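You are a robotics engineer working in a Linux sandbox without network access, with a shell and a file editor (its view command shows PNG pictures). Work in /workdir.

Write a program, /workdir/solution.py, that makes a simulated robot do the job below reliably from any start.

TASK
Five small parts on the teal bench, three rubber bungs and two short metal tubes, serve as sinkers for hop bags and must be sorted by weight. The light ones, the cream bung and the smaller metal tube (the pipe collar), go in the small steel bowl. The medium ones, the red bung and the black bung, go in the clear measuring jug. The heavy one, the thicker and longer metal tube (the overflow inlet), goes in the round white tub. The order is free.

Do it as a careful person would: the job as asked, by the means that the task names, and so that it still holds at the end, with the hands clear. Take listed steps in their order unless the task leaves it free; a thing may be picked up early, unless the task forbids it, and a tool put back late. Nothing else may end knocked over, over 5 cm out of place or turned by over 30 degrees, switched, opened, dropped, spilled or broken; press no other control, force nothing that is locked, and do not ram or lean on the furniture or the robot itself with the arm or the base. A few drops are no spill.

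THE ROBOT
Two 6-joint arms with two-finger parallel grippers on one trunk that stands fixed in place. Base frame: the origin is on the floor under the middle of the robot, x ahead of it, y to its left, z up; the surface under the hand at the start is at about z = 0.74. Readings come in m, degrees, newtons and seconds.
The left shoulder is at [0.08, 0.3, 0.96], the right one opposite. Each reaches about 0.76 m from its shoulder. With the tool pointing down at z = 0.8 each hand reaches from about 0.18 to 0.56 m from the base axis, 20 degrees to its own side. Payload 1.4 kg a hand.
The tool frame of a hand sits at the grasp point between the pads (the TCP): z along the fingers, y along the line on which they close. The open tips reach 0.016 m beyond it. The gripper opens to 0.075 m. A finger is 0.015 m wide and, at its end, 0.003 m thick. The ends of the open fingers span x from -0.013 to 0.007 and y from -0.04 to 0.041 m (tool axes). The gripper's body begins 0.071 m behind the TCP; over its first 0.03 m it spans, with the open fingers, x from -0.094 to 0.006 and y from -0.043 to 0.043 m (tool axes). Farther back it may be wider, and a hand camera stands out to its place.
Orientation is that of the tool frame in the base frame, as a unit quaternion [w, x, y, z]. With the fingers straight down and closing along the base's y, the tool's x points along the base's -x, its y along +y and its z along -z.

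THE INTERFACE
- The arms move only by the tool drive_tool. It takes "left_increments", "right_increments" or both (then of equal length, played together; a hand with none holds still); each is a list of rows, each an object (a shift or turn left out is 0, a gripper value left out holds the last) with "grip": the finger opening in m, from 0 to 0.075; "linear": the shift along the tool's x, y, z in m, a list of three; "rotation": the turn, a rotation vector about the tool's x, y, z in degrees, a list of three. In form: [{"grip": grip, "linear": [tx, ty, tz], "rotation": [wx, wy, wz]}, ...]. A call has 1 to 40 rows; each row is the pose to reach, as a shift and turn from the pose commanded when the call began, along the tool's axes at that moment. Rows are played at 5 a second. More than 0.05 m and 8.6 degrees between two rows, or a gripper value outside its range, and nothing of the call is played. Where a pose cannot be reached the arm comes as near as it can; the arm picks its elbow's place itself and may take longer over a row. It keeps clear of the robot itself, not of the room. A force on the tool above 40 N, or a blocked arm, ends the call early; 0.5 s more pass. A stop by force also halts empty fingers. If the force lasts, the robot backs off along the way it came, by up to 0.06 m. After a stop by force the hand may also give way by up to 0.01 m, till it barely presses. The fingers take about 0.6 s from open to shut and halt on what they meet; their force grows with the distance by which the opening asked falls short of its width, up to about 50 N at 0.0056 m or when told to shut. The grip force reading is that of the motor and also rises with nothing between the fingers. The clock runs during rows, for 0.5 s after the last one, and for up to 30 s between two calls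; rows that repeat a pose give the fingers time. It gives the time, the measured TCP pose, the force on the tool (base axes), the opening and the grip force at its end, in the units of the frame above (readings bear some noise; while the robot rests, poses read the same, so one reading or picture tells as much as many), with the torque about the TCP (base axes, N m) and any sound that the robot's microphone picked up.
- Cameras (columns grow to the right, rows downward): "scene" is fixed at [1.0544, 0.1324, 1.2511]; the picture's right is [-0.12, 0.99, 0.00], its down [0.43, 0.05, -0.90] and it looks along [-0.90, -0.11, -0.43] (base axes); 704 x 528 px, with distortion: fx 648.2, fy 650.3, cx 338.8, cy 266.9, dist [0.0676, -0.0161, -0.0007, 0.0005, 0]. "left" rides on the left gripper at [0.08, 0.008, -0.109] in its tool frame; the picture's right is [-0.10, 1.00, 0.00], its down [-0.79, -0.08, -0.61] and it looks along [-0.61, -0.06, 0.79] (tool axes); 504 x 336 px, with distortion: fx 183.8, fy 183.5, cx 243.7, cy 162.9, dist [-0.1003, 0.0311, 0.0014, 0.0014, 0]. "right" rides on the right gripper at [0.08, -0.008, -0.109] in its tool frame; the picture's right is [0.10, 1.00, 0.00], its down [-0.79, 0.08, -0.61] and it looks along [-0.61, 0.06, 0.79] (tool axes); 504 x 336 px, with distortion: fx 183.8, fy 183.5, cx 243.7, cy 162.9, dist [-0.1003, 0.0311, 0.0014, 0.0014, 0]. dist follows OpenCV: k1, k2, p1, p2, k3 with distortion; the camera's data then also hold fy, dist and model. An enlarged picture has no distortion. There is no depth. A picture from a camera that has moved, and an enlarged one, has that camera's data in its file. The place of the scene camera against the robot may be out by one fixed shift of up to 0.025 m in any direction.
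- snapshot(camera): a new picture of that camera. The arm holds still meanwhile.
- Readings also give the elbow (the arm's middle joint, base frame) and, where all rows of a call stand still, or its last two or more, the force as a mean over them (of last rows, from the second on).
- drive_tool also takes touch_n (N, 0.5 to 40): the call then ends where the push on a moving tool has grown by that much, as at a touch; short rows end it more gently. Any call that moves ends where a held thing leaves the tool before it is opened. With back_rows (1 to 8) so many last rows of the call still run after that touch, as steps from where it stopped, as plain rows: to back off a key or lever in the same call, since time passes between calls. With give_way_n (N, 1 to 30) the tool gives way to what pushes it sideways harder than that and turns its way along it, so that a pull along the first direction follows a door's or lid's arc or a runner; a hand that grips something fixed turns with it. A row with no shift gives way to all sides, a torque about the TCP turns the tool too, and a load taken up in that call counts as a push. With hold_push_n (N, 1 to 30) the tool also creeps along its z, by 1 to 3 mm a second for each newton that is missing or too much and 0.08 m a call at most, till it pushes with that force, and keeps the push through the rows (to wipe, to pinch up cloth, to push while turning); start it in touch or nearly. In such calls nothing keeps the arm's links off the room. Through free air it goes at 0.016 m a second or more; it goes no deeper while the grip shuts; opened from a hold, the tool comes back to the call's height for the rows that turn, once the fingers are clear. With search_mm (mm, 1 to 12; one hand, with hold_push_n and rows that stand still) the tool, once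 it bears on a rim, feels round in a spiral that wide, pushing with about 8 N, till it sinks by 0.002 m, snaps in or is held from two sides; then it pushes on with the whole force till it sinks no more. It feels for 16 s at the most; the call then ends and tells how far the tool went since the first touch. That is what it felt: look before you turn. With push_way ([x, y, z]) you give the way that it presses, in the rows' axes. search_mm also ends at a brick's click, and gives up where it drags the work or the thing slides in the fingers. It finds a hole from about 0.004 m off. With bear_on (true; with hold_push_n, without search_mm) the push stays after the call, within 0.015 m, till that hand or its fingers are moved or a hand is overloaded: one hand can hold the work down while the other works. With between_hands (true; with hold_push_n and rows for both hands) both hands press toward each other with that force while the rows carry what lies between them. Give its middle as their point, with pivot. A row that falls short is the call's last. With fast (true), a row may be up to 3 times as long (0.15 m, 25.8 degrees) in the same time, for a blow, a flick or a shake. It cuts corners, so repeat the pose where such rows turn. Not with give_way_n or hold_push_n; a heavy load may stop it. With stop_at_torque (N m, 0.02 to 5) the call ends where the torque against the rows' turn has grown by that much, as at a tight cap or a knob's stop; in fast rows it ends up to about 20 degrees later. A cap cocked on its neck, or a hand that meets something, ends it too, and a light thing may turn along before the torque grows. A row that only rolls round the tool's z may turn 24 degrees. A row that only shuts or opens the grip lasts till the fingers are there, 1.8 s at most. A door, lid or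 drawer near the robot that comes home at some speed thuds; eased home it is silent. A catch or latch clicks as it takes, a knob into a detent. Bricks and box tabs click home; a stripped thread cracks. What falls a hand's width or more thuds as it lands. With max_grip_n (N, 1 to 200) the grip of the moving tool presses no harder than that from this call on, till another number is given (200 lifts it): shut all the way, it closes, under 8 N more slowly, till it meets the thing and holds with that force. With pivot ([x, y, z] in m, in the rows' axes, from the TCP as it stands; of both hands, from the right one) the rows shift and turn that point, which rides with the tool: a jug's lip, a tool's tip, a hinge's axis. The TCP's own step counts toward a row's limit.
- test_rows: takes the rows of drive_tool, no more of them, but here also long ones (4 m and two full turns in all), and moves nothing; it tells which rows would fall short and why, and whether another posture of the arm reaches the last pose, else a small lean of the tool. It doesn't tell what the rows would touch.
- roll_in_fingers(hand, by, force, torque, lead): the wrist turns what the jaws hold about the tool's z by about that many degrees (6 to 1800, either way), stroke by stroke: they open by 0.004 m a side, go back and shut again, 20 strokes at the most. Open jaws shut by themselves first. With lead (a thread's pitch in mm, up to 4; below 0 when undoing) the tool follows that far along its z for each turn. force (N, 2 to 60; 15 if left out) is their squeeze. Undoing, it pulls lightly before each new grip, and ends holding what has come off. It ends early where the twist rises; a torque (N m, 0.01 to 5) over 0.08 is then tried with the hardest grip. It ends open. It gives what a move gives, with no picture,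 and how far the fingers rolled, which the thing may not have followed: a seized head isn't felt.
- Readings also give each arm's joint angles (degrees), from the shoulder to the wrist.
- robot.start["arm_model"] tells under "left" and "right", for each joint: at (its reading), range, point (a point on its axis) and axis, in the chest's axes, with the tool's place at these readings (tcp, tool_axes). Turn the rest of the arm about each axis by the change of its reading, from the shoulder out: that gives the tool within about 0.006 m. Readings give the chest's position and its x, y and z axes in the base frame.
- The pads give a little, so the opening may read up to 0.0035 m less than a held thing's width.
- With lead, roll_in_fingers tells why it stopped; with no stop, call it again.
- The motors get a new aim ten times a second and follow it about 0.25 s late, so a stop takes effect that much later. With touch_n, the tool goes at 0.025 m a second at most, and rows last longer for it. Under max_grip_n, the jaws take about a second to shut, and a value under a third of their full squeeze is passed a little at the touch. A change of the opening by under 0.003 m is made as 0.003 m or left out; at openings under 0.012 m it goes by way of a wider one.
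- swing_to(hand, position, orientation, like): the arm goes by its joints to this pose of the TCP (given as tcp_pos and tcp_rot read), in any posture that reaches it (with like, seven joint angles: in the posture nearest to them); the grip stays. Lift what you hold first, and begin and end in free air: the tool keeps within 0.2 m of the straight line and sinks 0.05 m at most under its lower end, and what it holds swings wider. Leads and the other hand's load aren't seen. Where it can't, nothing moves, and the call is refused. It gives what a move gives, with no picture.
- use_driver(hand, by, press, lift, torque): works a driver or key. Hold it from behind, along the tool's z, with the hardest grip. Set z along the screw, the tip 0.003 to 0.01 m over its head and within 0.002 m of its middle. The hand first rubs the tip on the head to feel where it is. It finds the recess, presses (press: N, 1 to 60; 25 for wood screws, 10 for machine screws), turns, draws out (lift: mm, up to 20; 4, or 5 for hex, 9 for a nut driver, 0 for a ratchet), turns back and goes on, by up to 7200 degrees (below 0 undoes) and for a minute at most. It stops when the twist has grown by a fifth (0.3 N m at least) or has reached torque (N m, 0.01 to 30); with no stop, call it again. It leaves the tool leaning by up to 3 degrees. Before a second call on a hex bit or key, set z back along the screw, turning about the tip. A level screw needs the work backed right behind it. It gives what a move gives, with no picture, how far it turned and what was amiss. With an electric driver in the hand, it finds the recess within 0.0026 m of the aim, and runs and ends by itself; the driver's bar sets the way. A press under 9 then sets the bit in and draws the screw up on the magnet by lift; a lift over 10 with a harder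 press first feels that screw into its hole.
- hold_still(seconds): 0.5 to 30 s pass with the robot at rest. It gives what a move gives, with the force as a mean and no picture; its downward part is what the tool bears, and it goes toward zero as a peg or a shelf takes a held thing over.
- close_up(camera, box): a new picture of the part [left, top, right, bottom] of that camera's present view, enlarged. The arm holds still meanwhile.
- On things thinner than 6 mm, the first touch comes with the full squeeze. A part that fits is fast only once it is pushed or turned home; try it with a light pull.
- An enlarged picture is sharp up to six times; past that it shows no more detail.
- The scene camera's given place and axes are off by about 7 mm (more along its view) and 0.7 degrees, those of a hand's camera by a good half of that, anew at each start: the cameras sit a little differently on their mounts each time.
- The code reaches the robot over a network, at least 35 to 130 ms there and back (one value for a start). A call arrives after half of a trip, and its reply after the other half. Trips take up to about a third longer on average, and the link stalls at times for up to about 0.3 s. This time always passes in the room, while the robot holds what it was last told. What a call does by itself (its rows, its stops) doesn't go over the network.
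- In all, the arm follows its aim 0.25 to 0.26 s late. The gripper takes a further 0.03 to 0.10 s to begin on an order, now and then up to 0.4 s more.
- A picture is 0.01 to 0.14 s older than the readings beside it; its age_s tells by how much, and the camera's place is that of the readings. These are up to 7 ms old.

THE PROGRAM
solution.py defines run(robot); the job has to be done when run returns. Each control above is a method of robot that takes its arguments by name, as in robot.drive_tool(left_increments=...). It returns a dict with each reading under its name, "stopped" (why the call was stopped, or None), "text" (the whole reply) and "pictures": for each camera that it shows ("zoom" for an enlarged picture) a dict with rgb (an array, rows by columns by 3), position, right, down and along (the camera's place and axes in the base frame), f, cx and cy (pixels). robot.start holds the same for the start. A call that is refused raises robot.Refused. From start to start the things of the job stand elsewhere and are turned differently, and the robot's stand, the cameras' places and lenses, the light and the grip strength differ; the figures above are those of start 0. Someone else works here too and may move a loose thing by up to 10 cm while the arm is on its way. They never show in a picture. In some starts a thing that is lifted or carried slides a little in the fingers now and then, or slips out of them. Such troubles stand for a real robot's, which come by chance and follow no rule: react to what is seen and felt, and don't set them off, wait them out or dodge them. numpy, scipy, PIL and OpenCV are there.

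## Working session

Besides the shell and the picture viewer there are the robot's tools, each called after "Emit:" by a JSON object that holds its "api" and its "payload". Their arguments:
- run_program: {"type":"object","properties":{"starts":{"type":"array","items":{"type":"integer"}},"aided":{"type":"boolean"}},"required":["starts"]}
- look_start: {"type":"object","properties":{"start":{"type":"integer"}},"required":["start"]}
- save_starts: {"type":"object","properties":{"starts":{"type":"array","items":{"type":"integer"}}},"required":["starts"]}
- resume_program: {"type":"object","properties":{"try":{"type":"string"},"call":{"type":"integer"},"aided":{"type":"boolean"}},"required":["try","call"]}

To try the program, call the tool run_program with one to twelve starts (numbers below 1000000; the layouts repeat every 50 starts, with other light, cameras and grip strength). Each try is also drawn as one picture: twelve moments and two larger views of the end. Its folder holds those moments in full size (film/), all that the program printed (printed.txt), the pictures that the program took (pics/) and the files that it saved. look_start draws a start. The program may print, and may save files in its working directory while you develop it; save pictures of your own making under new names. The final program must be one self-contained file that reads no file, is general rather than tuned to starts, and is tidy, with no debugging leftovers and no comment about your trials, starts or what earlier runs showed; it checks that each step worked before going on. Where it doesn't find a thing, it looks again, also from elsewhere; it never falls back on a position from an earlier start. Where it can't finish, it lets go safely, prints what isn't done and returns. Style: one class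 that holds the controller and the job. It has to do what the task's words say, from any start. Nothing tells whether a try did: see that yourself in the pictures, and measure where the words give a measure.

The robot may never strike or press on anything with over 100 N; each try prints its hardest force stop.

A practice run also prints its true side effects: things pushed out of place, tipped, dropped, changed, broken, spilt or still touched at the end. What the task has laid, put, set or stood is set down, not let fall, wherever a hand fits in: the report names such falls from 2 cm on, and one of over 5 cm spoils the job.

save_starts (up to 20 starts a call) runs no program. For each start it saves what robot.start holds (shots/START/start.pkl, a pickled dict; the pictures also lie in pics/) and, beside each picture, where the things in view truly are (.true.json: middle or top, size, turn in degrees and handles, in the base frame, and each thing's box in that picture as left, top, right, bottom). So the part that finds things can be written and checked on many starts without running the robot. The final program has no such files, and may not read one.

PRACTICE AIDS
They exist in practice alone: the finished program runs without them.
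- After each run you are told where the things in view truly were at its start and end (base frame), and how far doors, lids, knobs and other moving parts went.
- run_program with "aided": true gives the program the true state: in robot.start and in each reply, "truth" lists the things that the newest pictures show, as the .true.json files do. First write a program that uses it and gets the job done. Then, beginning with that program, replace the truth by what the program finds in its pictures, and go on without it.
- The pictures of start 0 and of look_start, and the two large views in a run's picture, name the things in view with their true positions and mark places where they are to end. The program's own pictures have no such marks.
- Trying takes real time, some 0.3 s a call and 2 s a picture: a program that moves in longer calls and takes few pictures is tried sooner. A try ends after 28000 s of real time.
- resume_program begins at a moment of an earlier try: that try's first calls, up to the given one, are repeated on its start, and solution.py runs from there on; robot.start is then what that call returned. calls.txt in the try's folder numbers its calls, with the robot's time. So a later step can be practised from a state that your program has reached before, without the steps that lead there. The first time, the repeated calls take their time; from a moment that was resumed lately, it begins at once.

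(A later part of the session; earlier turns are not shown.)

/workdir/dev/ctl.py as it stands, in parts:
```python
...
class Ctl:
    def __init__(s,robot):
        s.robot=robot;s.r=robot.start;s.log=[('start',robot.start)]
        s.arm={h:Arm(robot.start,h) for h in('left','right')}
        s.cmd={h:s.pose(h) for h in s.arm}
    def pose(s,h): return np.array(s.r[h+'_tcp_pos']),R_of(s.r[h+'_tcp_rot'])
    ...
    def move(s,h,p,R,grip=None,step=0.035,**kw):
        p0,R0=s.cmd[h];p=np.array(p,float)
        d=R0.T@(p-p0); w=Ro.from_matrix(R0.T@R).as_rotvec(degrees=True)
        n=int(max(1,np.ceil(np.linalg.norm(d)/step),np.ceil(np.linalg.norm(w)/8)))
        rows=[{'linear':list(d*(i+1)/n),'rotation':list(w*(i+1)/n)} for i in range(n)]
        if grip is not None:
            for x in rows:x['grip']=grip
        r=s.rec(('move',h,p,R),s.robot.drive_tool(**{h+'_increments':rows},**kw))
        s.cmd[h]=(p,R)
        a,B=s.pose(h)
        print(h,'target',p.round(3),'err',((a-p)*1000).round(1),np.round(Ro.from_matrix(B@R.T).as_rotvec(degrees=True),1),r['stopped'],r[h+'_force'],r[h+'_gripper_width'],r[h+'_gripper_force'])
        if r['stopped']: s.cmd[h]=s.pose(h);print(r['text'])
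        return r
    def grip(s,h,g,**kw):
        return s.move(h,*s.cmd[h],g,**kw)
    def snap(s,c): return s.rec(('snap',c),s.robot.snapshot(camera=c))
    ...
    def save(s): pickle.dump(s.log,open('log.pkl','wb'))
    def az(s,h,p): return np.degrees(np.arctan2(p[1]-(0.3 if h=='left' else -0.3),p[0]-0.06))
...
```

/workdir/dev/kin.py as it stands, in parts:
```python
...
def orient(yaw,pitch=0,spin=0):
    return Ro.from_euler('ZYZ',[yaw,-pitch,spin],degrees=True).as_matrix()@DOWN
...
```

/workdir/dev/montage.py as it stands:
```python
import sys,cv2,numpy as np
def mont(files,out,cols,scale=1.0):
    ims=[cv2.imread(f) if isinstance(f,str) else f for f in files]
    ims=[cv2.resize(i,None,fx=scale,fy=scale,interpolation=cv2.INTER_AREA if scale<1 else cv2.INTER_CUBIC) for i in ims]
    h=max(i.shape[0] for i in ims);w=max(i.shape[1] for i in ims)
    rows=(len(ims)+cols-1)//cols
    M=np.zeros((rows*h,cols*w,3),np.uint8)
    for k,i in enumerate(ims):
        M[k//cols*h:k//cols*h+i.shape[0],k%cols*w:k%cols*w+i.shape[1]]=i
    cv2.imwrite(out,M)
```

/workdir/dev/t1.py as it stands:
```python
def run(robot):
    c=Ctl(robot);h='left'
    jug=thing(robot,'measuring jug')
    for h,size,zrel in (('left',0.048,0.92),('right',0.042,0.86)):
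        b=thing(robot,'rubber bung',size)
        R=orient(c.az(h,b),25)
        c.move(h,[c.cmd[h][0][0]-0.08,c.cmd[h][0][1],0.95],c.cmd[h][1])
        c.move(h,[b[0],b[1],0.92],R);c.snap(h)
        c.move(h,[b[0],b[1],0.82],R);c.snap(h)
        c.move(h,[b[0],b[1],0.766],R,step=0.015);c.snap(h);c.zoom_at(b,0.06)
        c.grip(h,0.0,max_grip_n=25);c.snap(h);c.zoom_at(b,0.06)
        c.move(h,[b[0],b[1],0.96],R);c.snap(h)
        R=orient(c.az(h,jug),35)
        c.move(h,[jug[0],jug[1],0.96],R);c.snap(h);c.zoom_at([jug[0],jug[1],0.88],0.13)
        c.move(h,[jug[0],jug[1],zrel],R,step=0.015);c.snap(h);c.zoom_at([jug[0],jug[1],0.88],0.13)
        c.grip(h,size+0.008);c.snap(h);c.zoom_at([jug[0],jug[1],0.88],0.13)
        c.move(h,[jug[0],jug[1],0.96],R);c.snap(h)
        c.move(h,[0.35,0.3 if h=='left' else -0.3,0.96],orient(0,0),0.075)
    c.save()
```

Emit:
{"api": "run_program", "payload": {"starts": [0], "aided": true}}

```text
start 0: the program ran to its end; ended at 41 s after 50 calls; force stops 0; side effects: jug was pushed out of place; weigh bowl was pushed out of place; picture: runs/004_start0/film.png
truly, at the start (base frame, m): pipe collar middle [0.31, 0.27, 0.749], turned -90.0 degrees; weighing bowl middle [0.445, 0.331, 0.763], turned -166.0 degrees; rubber bung middle [0.327, 0.199, 0.754], turned 122.0 degrees; rubber bung middle [0.197, -0.086, 0.754], turned -31.0 degrees; measuring jug middle [0.523, 0.073, 0.812], turned 100.0 degrees; rubber bung middle [0.272, 0.108, 0.754], turned 48.0 degrees; overflow inlet middle [0.3, -0.14, 0.753], turned -90.0 degrees; grist tub middle [0.478, -0.131, 0.783], turned -169.0 degrees; yeast glass middle [0.595, -0.31, 0.79], turned -90.0 degrees; teaspoon middle [0.47, -0.47, 0.747], turned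 -85.0 degrees; lid middle [0.625, -0.11, 0.829], turned -83.0 degrees; hop jar middle [0.625, -0.11, 0.786], turned -83.0 degrees; grain scoop middle [0.665, 0.13, 0.761], turned -87.0 degrees; lid middle [0.55, -0.64, 0.859], turned -102.0 degrees; malt jar middle [0.55, -0.64, 0.801], turned -102.0 degrees; beer bottle middle [0.78, -0.38, 0.853], turned -67.0 degrees
truly, at the end (base frame, m): pipe collar middle [0.31, 0.27, 0.749], turned -90.0 degrees; weighing bowl middle [0.442, 0.354, 0.763], turned 158.0 degrees; rubber bung middle [0.327, 0.199, 0.754], turned 122.0 degrees; rubber bung middle [0.197, -0.086, 0.754], turned -31.0 degrees; measuring jug middle [0.621, 0.043, 0.812], turned 77.0 degrees; rubber bung middle [0.532, 0.074, 0.754], turned 63.0 degrees; overflow inlet middle [0.3, -0.14, 0.753], turned -90.0 degrees; grist tub middle [0.478, -0.131, 0.783], turned -169.0 degrees; grain scoop middle [0.667, 0.13, 0.761], turned -83.0 degrees; lid middle [0.625, -0.11, 0.829], turned -83.0 degrees; yeast glass middle [0.595, -0.31, 0.79], turned -90.0 degrees; hop jar middle [0.625, -0.11, 0.786], turned -83.0 degrees; grain bowl middle [0.779, 0.401, 0.79], turned -75.0 degrees
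left target [0.319 0.297 0.95 ] err [ 4.   0.  -2.7] [ 0.   0.1 -0. ] None [5.3, -0.1, 2.1] 0.0751 0.0
left target [0.272 0.108 0.92 ] err [-3.2 -1.3 -0.8] [-0.2  0.7  0.4] None [0.9, -1.3, 1.0] 0.0751 0.0
left target [0.272 0.108 0.82 ] err [-1.4 -3.7  5.3] [-0.7  0.   0.2] None [1.7, -2.1, 1.1] 0.0751 0.1
left target [0.272 0.108 0.766] err [ 1.5 -2.   3.4] [-0.5 -0.2  0.2] None [0.0, -1.3, 3.6] 0.0751 0.0
left target [0.272 0.108 0.766] err [ 0.6 -2.2  2.6] [-0.7 -0.1 -0. ] None [-1.2, -0.3, 3.6] 0.0433 23.9
left target [0.272 0.108 0.96 ] err [  -5.9    3.1 -182.5] [ 0.3  1.  -0.1] None [1.9, -1.0, -5.7] 0.0433 22.9
left target [0.523 0.073 0.96 ] err [  -3.4   -1.2 -174.5] [-0.   0.4 -0.8] None [0.6, -1.2, -0.1] 0.0429 23.2
left target [0.523 0.073 0.92 ] err [   4.1   -4.8 -151.7] [-0.9 -1.2 -0.8] None [-6.7, 3.9, 10.7] 0.0433 23.4
left target [0.523 0.073 0.92 ] err [   5.9   -4.9 -154.6] [-0.9 -1.8 -0.5] None [-3.6, 1.1, 7.7] 0.0559 0.1
left target [0.523 0.073 0.96 ] err [  -5.9    1.2 -190. ] [ 0.7  1.4 -0.3] None [1.5, -0.6, -4.0] 0.0562 0.0
left target [0.35 0.3  0.96] err [  -1.7   -0.5 -180.8] [-0.3  0.5  0. ] None [1.7, -0.2, -1.2] 0.0751 0.1
right target [ 0.317 -0.297  0.95 ] err [ 2.1 -0.2 -0.7] [ 0.1 -0.2 -0. ] None [4.2, -0.1, 0.6] 0.0751 0.2
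right target [ 0.197 -0.086  0.92 ] err [ 0.5 -1.2  4.7] [0.2 0.3 0.2] None [3.6, 2.5, 0.7] 0.0751 0.1
right target [ 0.197 -0.086  0.82 ] err [ 1.   0.8 58.3] [ 0.6 -0.1  0. ] None [1.2, 0.1, 3.7] 0.0751 0.1
right target [ 0.197 -0.086  0.766] err [  1.    0.2 111.4] [0.5 0.  0. ] None [0.0, -0.6, 1.8] 0.0751 0.3
right target [ 0.197 -0.086  0.766] err [  1.2  -0.7 109.5] [ 0.3  0.2 -0.1] None [1.3, 0.9, 0.2] 0.0 5.1
right target [ 0.197 -0.086  0.96 ] err [  1.5  -3.2 106.7] [ 0.3  0.  -0. ] None [1.2, -1.9, -2.8] 0.0 5.0
right target [0.523 0.073 0.96 ] err [-79.5 -41.5 110.4] [-1.5  1.   5. ] None [-2.7, -2.0, -1.3] 0.0 5.2
right target [0.523 0.073 0.86 ] err [-84.7 -44.5 101.1] [-2.4  2.1  5. ] None [5.3, 5.7, 1.7] 0.0 5.0
right target [0.523 0.073 0.86 ] err [-85.3 -44.  100.5] [-2.5  2.1  5.2] None [0.5, 0.5, -0.2] 0.05 0.0
right target [0.523 0.073 0.96 ] err [-84.5 -43.8 108.3] [-1.6  1.3  5. ] None [-7.3, -5.9, -6.4] 0.05 0.1
right target [ 0.35 -0.3   0.96] err [ 11.4 105.7 114.2] [  3.7 -12.   20.3] None [6.1, 2.9, 4.7] 0.0751 0.1
```

```bash
cd /workdir/dev; python3 -c "
from kin import *
log=pickle.load(open('../runs/004_start0/log.pkl','rb'))
for t,r in log:
    if t[0]=='move':
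        extra=[l for l in r['text'].split('\n') if not l.startswith(('left_','right_','chest'))]
        print(t[1],t[2],r[t[1]+'_joint angles'],extra)
"
```

```text
left [0.3188 0.2971 0.95  ] [0.3, 7.7, 0.0, 103.8, 68.2, 89.5, -0.2] ['clock: 1.2', "left joints allow a turn about the tool's z of: [120.0, -120.0]"]
left [0.272 0.108 0.92 ] [42.5, -8.6, 0.0, 127.2, 36.7, 89.7, 0.9] ['clock: 3.0', "left joints allow a turn about the tool's z of: [120.0, -120.0]"]
left [0.272 0.108 0.82 ] [42.7, 2.4, 0.0, 141.5, 10.6, 89.9, 0.9] ['clock: 4.4', "left joints allow a turn about the tool's z of: [60.0, -120.0]"]
left [0.272 0.108 0.766] [42.1, 14.4, 0.0, 145.9, -5.8, 89.9, 0.3] ['clock: 6.0', "left joints allow a turn about the tool's z of: [60.0, 0.0]"]
left [0.272 0.108 0.766] [42.1, 14.5, 0.0, 146.2, -6.2, 89.6, 0.1] ['clock: 8.4', "left joints allow a turn about the tool's z of: [70.0, 0.0]"]
left [0.272 0.108 0.96 ] [42.3, 11.6, 0.0, 146.1, -1.8, 89.6, 0.1] ['clock: 9.5', "left hand out of reach, approached as far as the arm can: row 1 (row 1: the arm would meet the robot's body; short by 0.016 m and 0.0 degrees)", "left joints allow a turn about the tool's z of: [70.0, 0.0]"]
left [0.523 0.073 0.96 ] [26.3, 44.1, 0.0, 93.6, 7.6, 89.4, -0.5] ['clock: 11.8', "left joints allow a turn about the tool's z of: [120.0, -120.0]"]
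left [0.523 0.073 0.92 ] [26.3, 47.0, 0.0, 94.0, 2.6, 89.4, -0.4] ['clock: 13.3', "left joints allow a turn about the tool's z of: [120.0, -120.0]"]
left [0.523 0.073 0.92 ] [26.2, 47.4, 0.0, 94.2, 1.3, 89.8, -0.3] ['clock: 14.4', "left joints allow a turn about the tool's z of: [120.0, -120.0]"]
left [0.523 0.073 0.96 ] [26.3, 46.0, 0.0, 93.9, 6.6, 89.9, -0.2] ['clock: 15.7', "left joints allow a turn about the tool's z of: [120.0, -120.0]"]
left [0.35 0.3  0.96] [-0.1, 29.3, 0.0, 117.2, 34.1, 89.7, -0.1] ['clock: 18.3', "left joints allow a turn about the tool's z of: [120.0, -120.0]"]
right [ 0.3171 -0.2971  0.95  ] [0.4, 7.0, 0.0, 104.2, 68.6, 89.6, -0.3] ['clock: 19.5', "right joints allow a turn about the tool's z of: [120.0, -120.0]"]
right [ 0.197 -0.086  0.92 ] [56.8, -16.5, 0.0, 132.1, 39.3, 89.4, -0.5] ['clock: 21.7', "right joints allow a turn about the tool's z of: [120.0, -120.0]"]
right [ 0.197 -0.086  0.82 ] [57.0, -12.8, 0.0, 140.8, 26.5, 89.5, -0.3] ['clock: 22.9', "right hand out of reach, approached as far as the arm can: row 2 (row 2: the arm would meet the robot's body; short by 0.02 m and 0.0 degrees)", "right joints allow a turn about the tool's z of: [100.0, 0.0]"]
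right [ 0.197 -0.086  0.766] [57.0, -12.9, 0.0, 141.0, 26.4, 89.5, -0.3] ['clock: 23.9', "right hand out of reach, approached as far as the arm can: row 1 (row 1: the arm would meet the robot's body; short by 0.012 m and 0.0 degrees)", "right joints allow a turn about the tool's z of: [100.0, 0.0]"]
right [ 0.197 -0.086  0.766] [56.9, -12.6, 0.0, 141.1, 26.2, 89.6, -0.3] ['clock: 28.1', "right joints allow a turn about the tool's z of: [120.0, -120.0]"]
right [ 0.197 -0.086  0.96 ] [56.4, -14.7, 0.0, 98.2, 71.2, 89.4, -0.8] ['clock: 30.3', "right joints allow a turn about the tool's z of: [130.0, -120.0]"]
right [0.523 0.073 0.96 ] [40.7, 47.4, 0.0, 17.9, 81.4, 88.7, -3.0] ['clock: 32.8', "right hand out of reach, approached as far as the arm can: row 9 (row 9: the arm can't take that pose from this posture; short by 0.025 m and 1.0 degrees)", "right joints allow a turn about the tool's z of: [20.0, -10.0]"]
right [0.523 0.073 0.86 ] [40.8, 31.9, 0.0, 70.9, 45.4, 88.8, -2.8] ['clock: 35.1', "right joints allow a turn about the tool's z of: [120.0, -120.0]"]
right [0.523 0.073 0.86 ] [40.9, 31.9, 0.0, 70.9, 45.4, 88.7, -2.9] ['clock: 37.5', "right joints allow a turn about the tool's z of: [120.0, -120.0]"]
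right [0.523 0.073 0.96 ] [40.8, 42.1, 0.0, 28.6, 76.5, 88.7, -2.8] ['clock: 39.0', "right joints allow a turn about the tool's z of: [120.0, -120.0]"]
right [ 0.35 -0.3   0.96] [18.6, 13.1, 0.0, 67.0, 87.5, 88.1, -1.6] ['clock: 41.3', 'right hand out of reach, approached as far as the arm can: row 8 (row 8: joint 4 at its end (1 is at the shoulder); short by 0.033 m and 4.0 degrees)', "right joints allow a turn about the tool's z of: [120.0, -120.0]"]
```

View /workdir/runs/004_start0/film.png

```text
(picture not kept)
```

```bash
cd /workdir/dev; python3 - <<'E'
s=open('ctl.py').read()
s=s.replace("""        if r['stopped']: s.cmd[h]=s.pose(h);print(r['text'])""","""        if r['stopped'] or 'out of reach' in r['text']:
            s.cmd[h]=s.pose(h);print('!!',r['stopped'],[l for l in r['text'].split('\\n') if not l.startswith(('left_','right_','chest'))])
            if 'out of reach' in r['text'] and s.strict: s.save();raise RuntimeError('short')""")
s=s.replace("s.robot=robot;","s.strict=True;s.robot=robot;")
open('ctl.py','w').write(s)
s=open('t1.py').read()
s=s.replace("c.move(h,[0.35,0.3 if h=='left' else -0.3,0.96],orient(0,0),0.075)","c.move(h,[0.35,0.3 if h=='left' else -0.3,0.95],orient(0,0),0.075)").replace("R=orient(c.az(h,b),25)","R=orient(c.az(h,b),15)").replace("R=orient(c.az(h,jug),35)","R=orient(c.az(h,jug),38)")
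open('t1.py','w').write(s)
E
cat kin.py ctl.py t1.py > ../solution.py
```

```text
(no output)
```

Emit:
{"api": "run_program", "payload": {"starts": [16], "aided": true}}

```text
start 16: the program ran to its end; ended at 41 s after 50 calls; force stops 0; side effects: none; picture: runs/005_start16/film.png
truly, at the start (base frame, m): pipe collar middle [0.36, 0.22, 0.749], turned -90.0 degrees; weighing bowl middle [0.553, 0.321, 0.763], turned 130.0 degrees; rubber bung middle [0.36, 0.149, 0.754], turned -32.0 degrees; rubber bung middle [0.391, -0.085, 0.754], turned 172.0 degrees; measuring jug middle [0.524, 0.033, 0.812], turned -119.0 degrees; rubber bung middle [0.322, 0.039, 0.754], turned 27.0 degrees; overflow inlet middle [0.35, -0.19, 0.753], turned -90.0 degrees; grist tub middle [0.526, -0.186, 0.783], turned -103.0 degrees; yeast glass middle [0.645, -0.36, 0.79], turned -90.0 degrees; teaspoon middle [0.52, -0.52, 0.747], turned -85.0 degrees; lid middle [0.675, -0.16, 0.829], turned -83.0 degrees; hop jar middle [0.675, -0.16, 0.786], turned -83.0 degrees; grain scoop middle [0.715, 0.08, 0.761], turned -87.0 degrees; crown cap middle [0.69, -0.55, 0.743], turned -90.0 degrees; kitchen scale tare button middle [0.764, -0.175, 0.759], slid to -0.0 (shut 0.0, open 0.002); lid middle [0.6, -0.69, 0.859], turned -102.0 degrees
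truly, at the end (base frame, m): pipe collar middle [0.36, 0.22, 0.749], turned -90.0 degrees; weighing bowl middle [0.553, 0.321, 0.763], turned 130.0 degrees; rubber bung middle [0.36, 0.149, 0.754], turned -32.0 degrees; rubber bung middle [0.51, 0.041, 0.763], turned 139.0 degrees; measuring jug middle [0.524, 0.031, 0.812], turned -118.0 degrees; rubber bung middle [0.553, 0.042, 0.766], turned 49.0 degrees; overflow inlet middle [0.35, -0.19, 0.753], turned -90.0 degrees; grist tub middle [0.526, -0.186, 0.783], turned -103.0 degrees; yeast glass middle [0.645, -0.36, 0.79], turned -90.0 degrees; teaspoon middle [0.52, -0.52, 0.747], turned -85.0 degrees; lid middle [0.675, -0.16, 0.829], turned -83.0 degrees; hop jar middle [0.675, -0.16, 0.786], turned -83.0 degrees; crown cap middle [0.69, -0.49, 0.743], turned -90.0 degrees
truly, parts that move: kitchen scale tare button slides from 0 (shut) to 2 (open) mm: -0 at the start, -0 to -0 on the way, -0 at the end
left target [0.319 0.297 0.95 ] err [ 1.1 -0.8 -1.2] [ 0.   0.2 -0.1] None [4.9, 0.6, 1.6] 0.0751 0.0
left target [0.322 0.039 0.92 ] err [-0.7  0.9  0.4] [-0.1  0.2  0.2] None [-3.4, 4.5, -1.5] 0.0751 0.0
left target [0.322 0.039 0.82 ] err [ 1.1 -2.   4.3] [-0.7 -0.3  0.3] None [0.3, 0.0, 2.1] 0.0751 0.0
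left target [0.322 0.039 0.766] err [ 0.6 -3.1  4.5] [-0.7 -0.  -0. ] None [-1.7, 2.1, 1.6] 0.0751 0.0
left target [0.322 0.039 0.766] err [-0.4 -2.8  3. ] [-0.9 -0.  -0. ] None [-3.0, 3.1, 1.9] 0.0433 20.6
left target [0.322 0.039 0.96 ] err [-0.7  0.7 -7.2] [ 0.6  0.9 -0. ] None [-0.5, 0.2, -1.7] 0.0429 24.2
left target [0.524 0.033 0.96 ] err [-4.4 -0.4 -1.2] [ 0.6  0.5 -0.3] None [-10.2, 6.0, -3.9] 0.0429 24.2
left target [0.524 0.033 0.92 ] err [-1.6 -0.7  4.6] [ 0.3 -0.  -0.3] None [1.3, -1.1, 1.6] 0.0429 23.9
left target [0.524 0.033 0.92 ] err [-0.7 -0.8  4.6] [ 0.1 -0.2 -0.2] None [0.3, 0.2, 1.9] 0.0562 0.1
left target [0.524 0.033 0.96 ] err [-1.6  0.1 -5.6] [ 0.4  0.5 -0.1] None [-2.5, 0.3, -1.9] 0.0562 0.1
left target [0.35 0.3  0.95] err [ 0.9 -1.7 -2.2] [-0.2  0.1 -0.3] None [2.8, -0.1, 0.5] 0.0751 0.0
right target [ 0.314 -0.303  0.95 ] err [ 2.   0.  -1.5] [-0.1 -0.3 -0.1] None [3.5, -0.2, 0.5] 0.0751 0.1
right target [ 0.391 -0.085  0.92 ] err [-2.3 -2.7  0.1] [ 0.   0.4 -0.3] None [-5.3, -4.1, -1.7] 0.0751 0.1
right target [ 0.391 -0.085  0.82 ] err [2.6 2.4 5.3] [ 0.6 -0.3 -0.4] None [-2.8, -2.6, 1.2] 0.0751 0.0
right target [ 0.391 -0.085  0.766] err [1.4 1.9 5. ] [ 0.4 -0.2 -0.3] None [0.3, -0.1, 2.2] 0.0751 0.1
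right target [ 0.391 -0.085  0.766] err [1.8 0.9 4.8] [ 0.1 -0.7 -0.1] None [1.1, 0.2, 2.1] 0.0377 21.3
right target [ 0.391 -0.085  0.96 ] err [-1.9 -2.  -8.7] [-0.7  0.8 -0. ] None [0.0, 0.2, -2.8] 0.0377 21.7
right target [0.524 0.033 0.96 ] err [-0.6 -4.7  1. ] [-0.4  0.6 -0.4] None [2.9, 1.0, 1.1] 0.0377 21.0
right target [0.524 0.033 0.86 ] err [ 0.9 -1.9  4.5] [ 0.  -0.1 -0.3] None [1.7, -0.3, 1.3] 0.0377 21.2
right target [0.524 0.033 0.86 ] err [ 1.6 -0.8  5.1] [ 0.4 -0.5 -0.3] None [-0.6, -1.3, 1.4] 0.0496 0.0
right target [0.524 0.033 0.96 ] err [  0.9  -2.6 -18.1] [-1.   1.4 -0.2] None [0.4, -0.2, -2.2] 0.0496 0.1
right target [ 0.35 -0.3   0.95] err [ 3.9  1.6 -0.4] [ 0.1 -0.1  0.1] None [5.4, 0.4, 0.8] 0.0747 0.1
```

```bash
cd /workdir/dev; ls ../runs/005_start16/pics/*.png | xargs -n1 basename | tr '\n' ' '; python3 -c "
from montage import *
import glob
d='../runs/005_start16/pics/'
z=sorted(glob.glob(d+'*zoom.png'));mont([z[i] for i in (0,1,3,6,8,9)],'m0.png',3,0.8)
z=sorted(glob.glob(d+'*left.png'))[1:]+sorted(glob.glob(d+'*right.png'))[1:];mont([z[i] for i in (0,1,2,3,4,5,6,8,14,15,16,17)],'m1.png',4,1)
"
```

```text
000_left.png 000_right.png 000_scene.png 003_left.png 005_left.png 008_left.png 009_zoom.png 011_left.png 012_zoom.png 014_left.png 017_left.png 018_zoom.png 020_left.png 021_zoom.png 023_left.png 024_zoom.png 026_left.png 031_right.png 033_right.png 036_right.png 037_zoom.png 039_right.png 040_zoom.png 042_right.png 045_right.png 046_zoom.png 048_right.png 049_zoom.png 051_right.png 052_zoom.png 055_right.png 
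```

View /workdir/dev/m0.png

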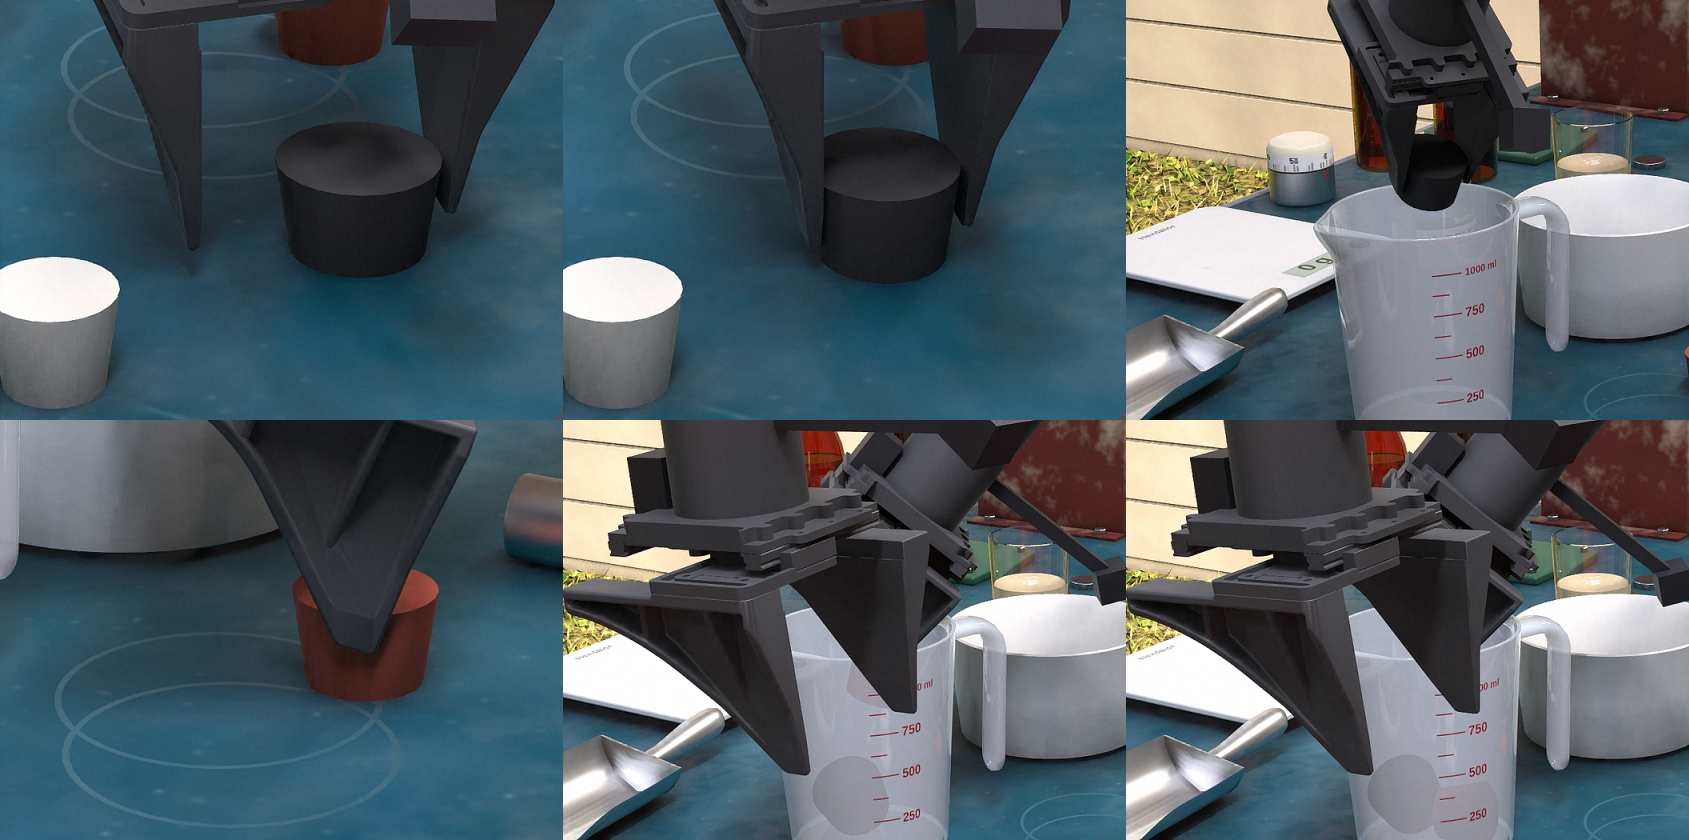

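View /workdir/dev/m1.png

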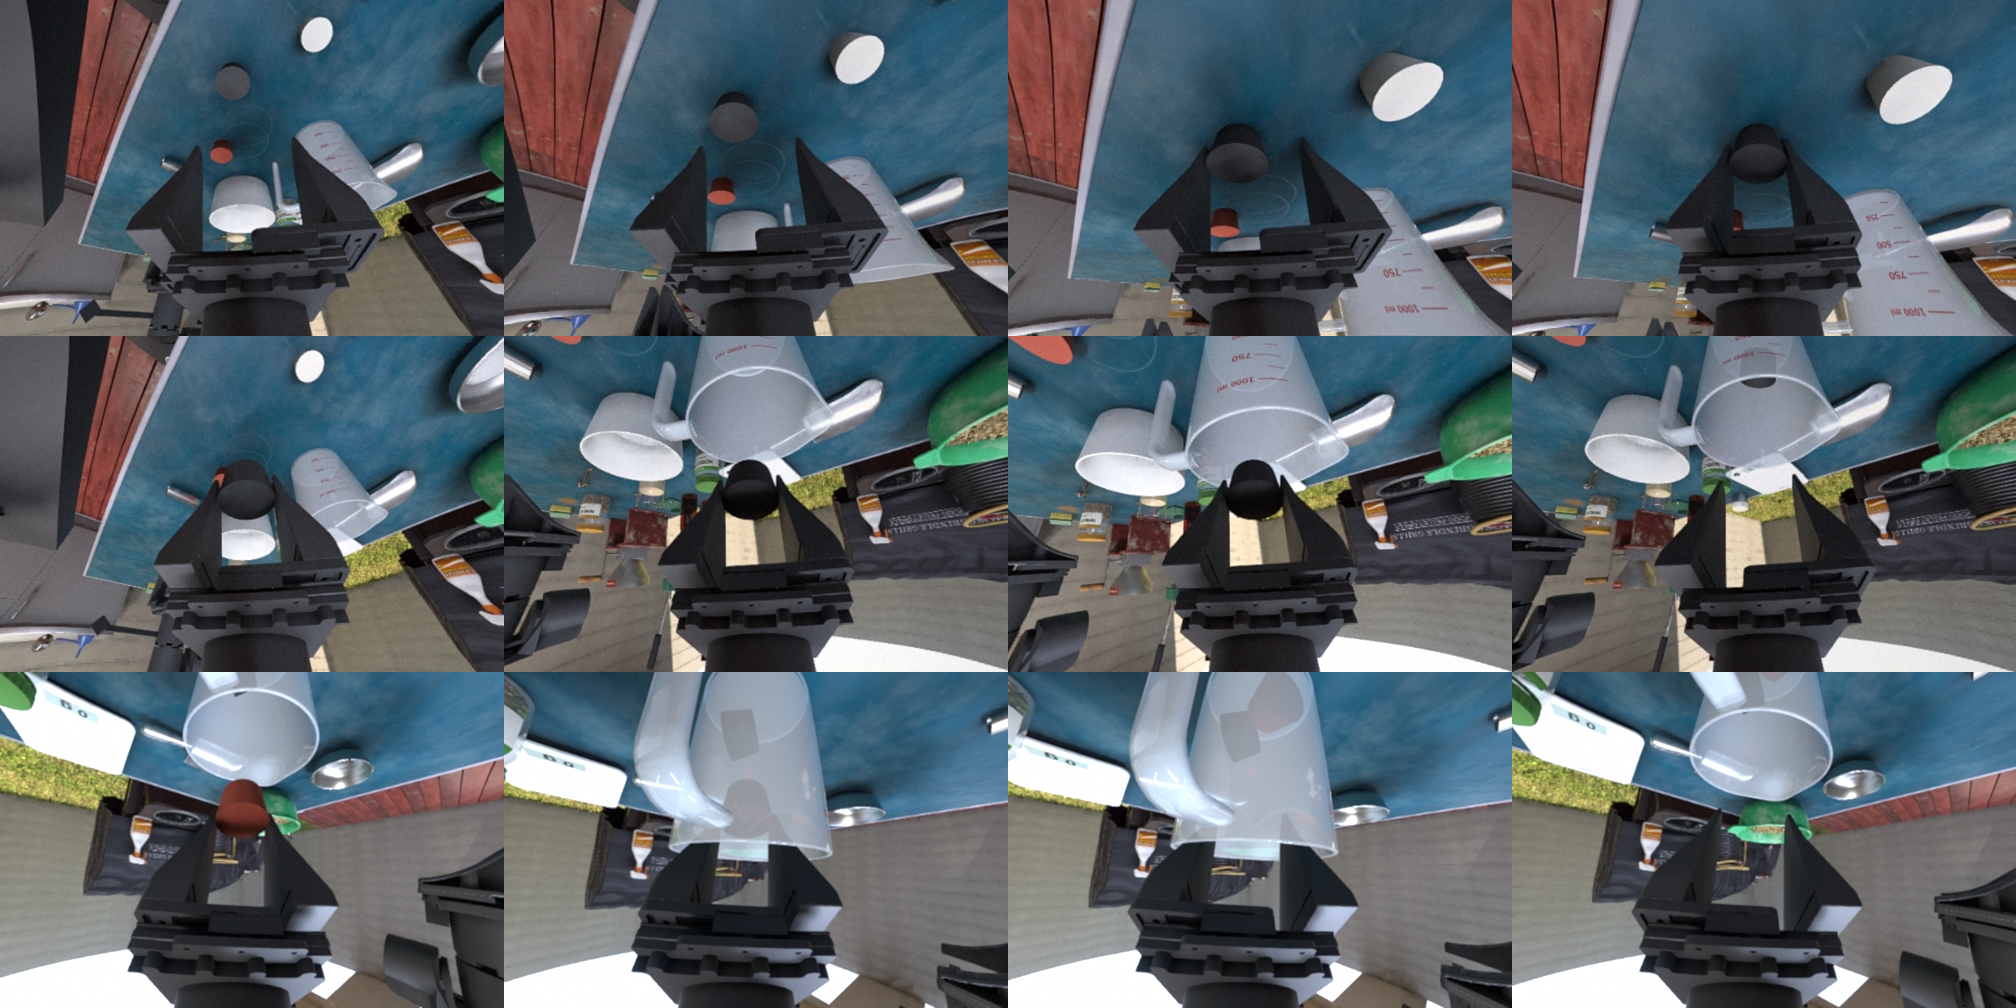

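```bash
cd /workdir/dev; cat > t2.py <<'E'
def run(robot):
    c=Ctl(robot);c.strict=False
    rng=np.random.default_rng(1)
    for h,sg in (('left',1),('right',-1)):
        c.move(h,[0.33,0.3*sg,0.95],orient(0,0));c.snap(h)
        poses=[(0.30,0.2,0.95,0,0,0),(0.30,0.1,0.95,0,0,0),(0.30,0.0,0.95,0,0,0),(0.30,0.0,0.95,-30,0,0),(0.30,0.0,0.95,-50,15,0),(0.30,0.1,0.95,-40,-10,0),
               (0.30,0.1,1.0,-40,5,0),(0.3,0.1,0.93,-40,0,-40),(0.3,0.1,0.93,-40,0,0),(0.3,0.1,0.93,-40,0,40),(0.3,0.1,0.93,-40,0,80),(0.3,0.1,0.93,-40,0,40),(0.3,0.1,0.93,-40,0,0),
               (0.28,0.1,0.84,-30,0,0),(0.28,0.2,0.84,0,0,0),(0.28,0.0,0.84,-40,0,0),(0.3,0.0,0.95,-40,0,0),(0.4,0.1,0.95,-30,15,0),(0.45,0.05,0.96,-30,25,0),(0.5,0.05,0.97,-30,35,0),(0.45,0.2,0.96,-15,15,0),(0.4,0.3,0.95,0,0,0),(0.33,0.3,0.95,0,0,0)]
        for x,y,z,yaw,pitch,spin in poses:
            c.move(h,[x,y*sg,z],orient(yaw*sg,pitch,spin*sg));c.snap(h)
        for g in (0.05,0.025,0.0,0.075):
            c.grip(h,g);c.snap(h)
        c.move(h,[0.25,0.42*sg,0.95],orient(30*sg,0))
    c.save()
E
cat kin.py ctl.py t2.py > ../solution.py
```

```text
(no output)
```

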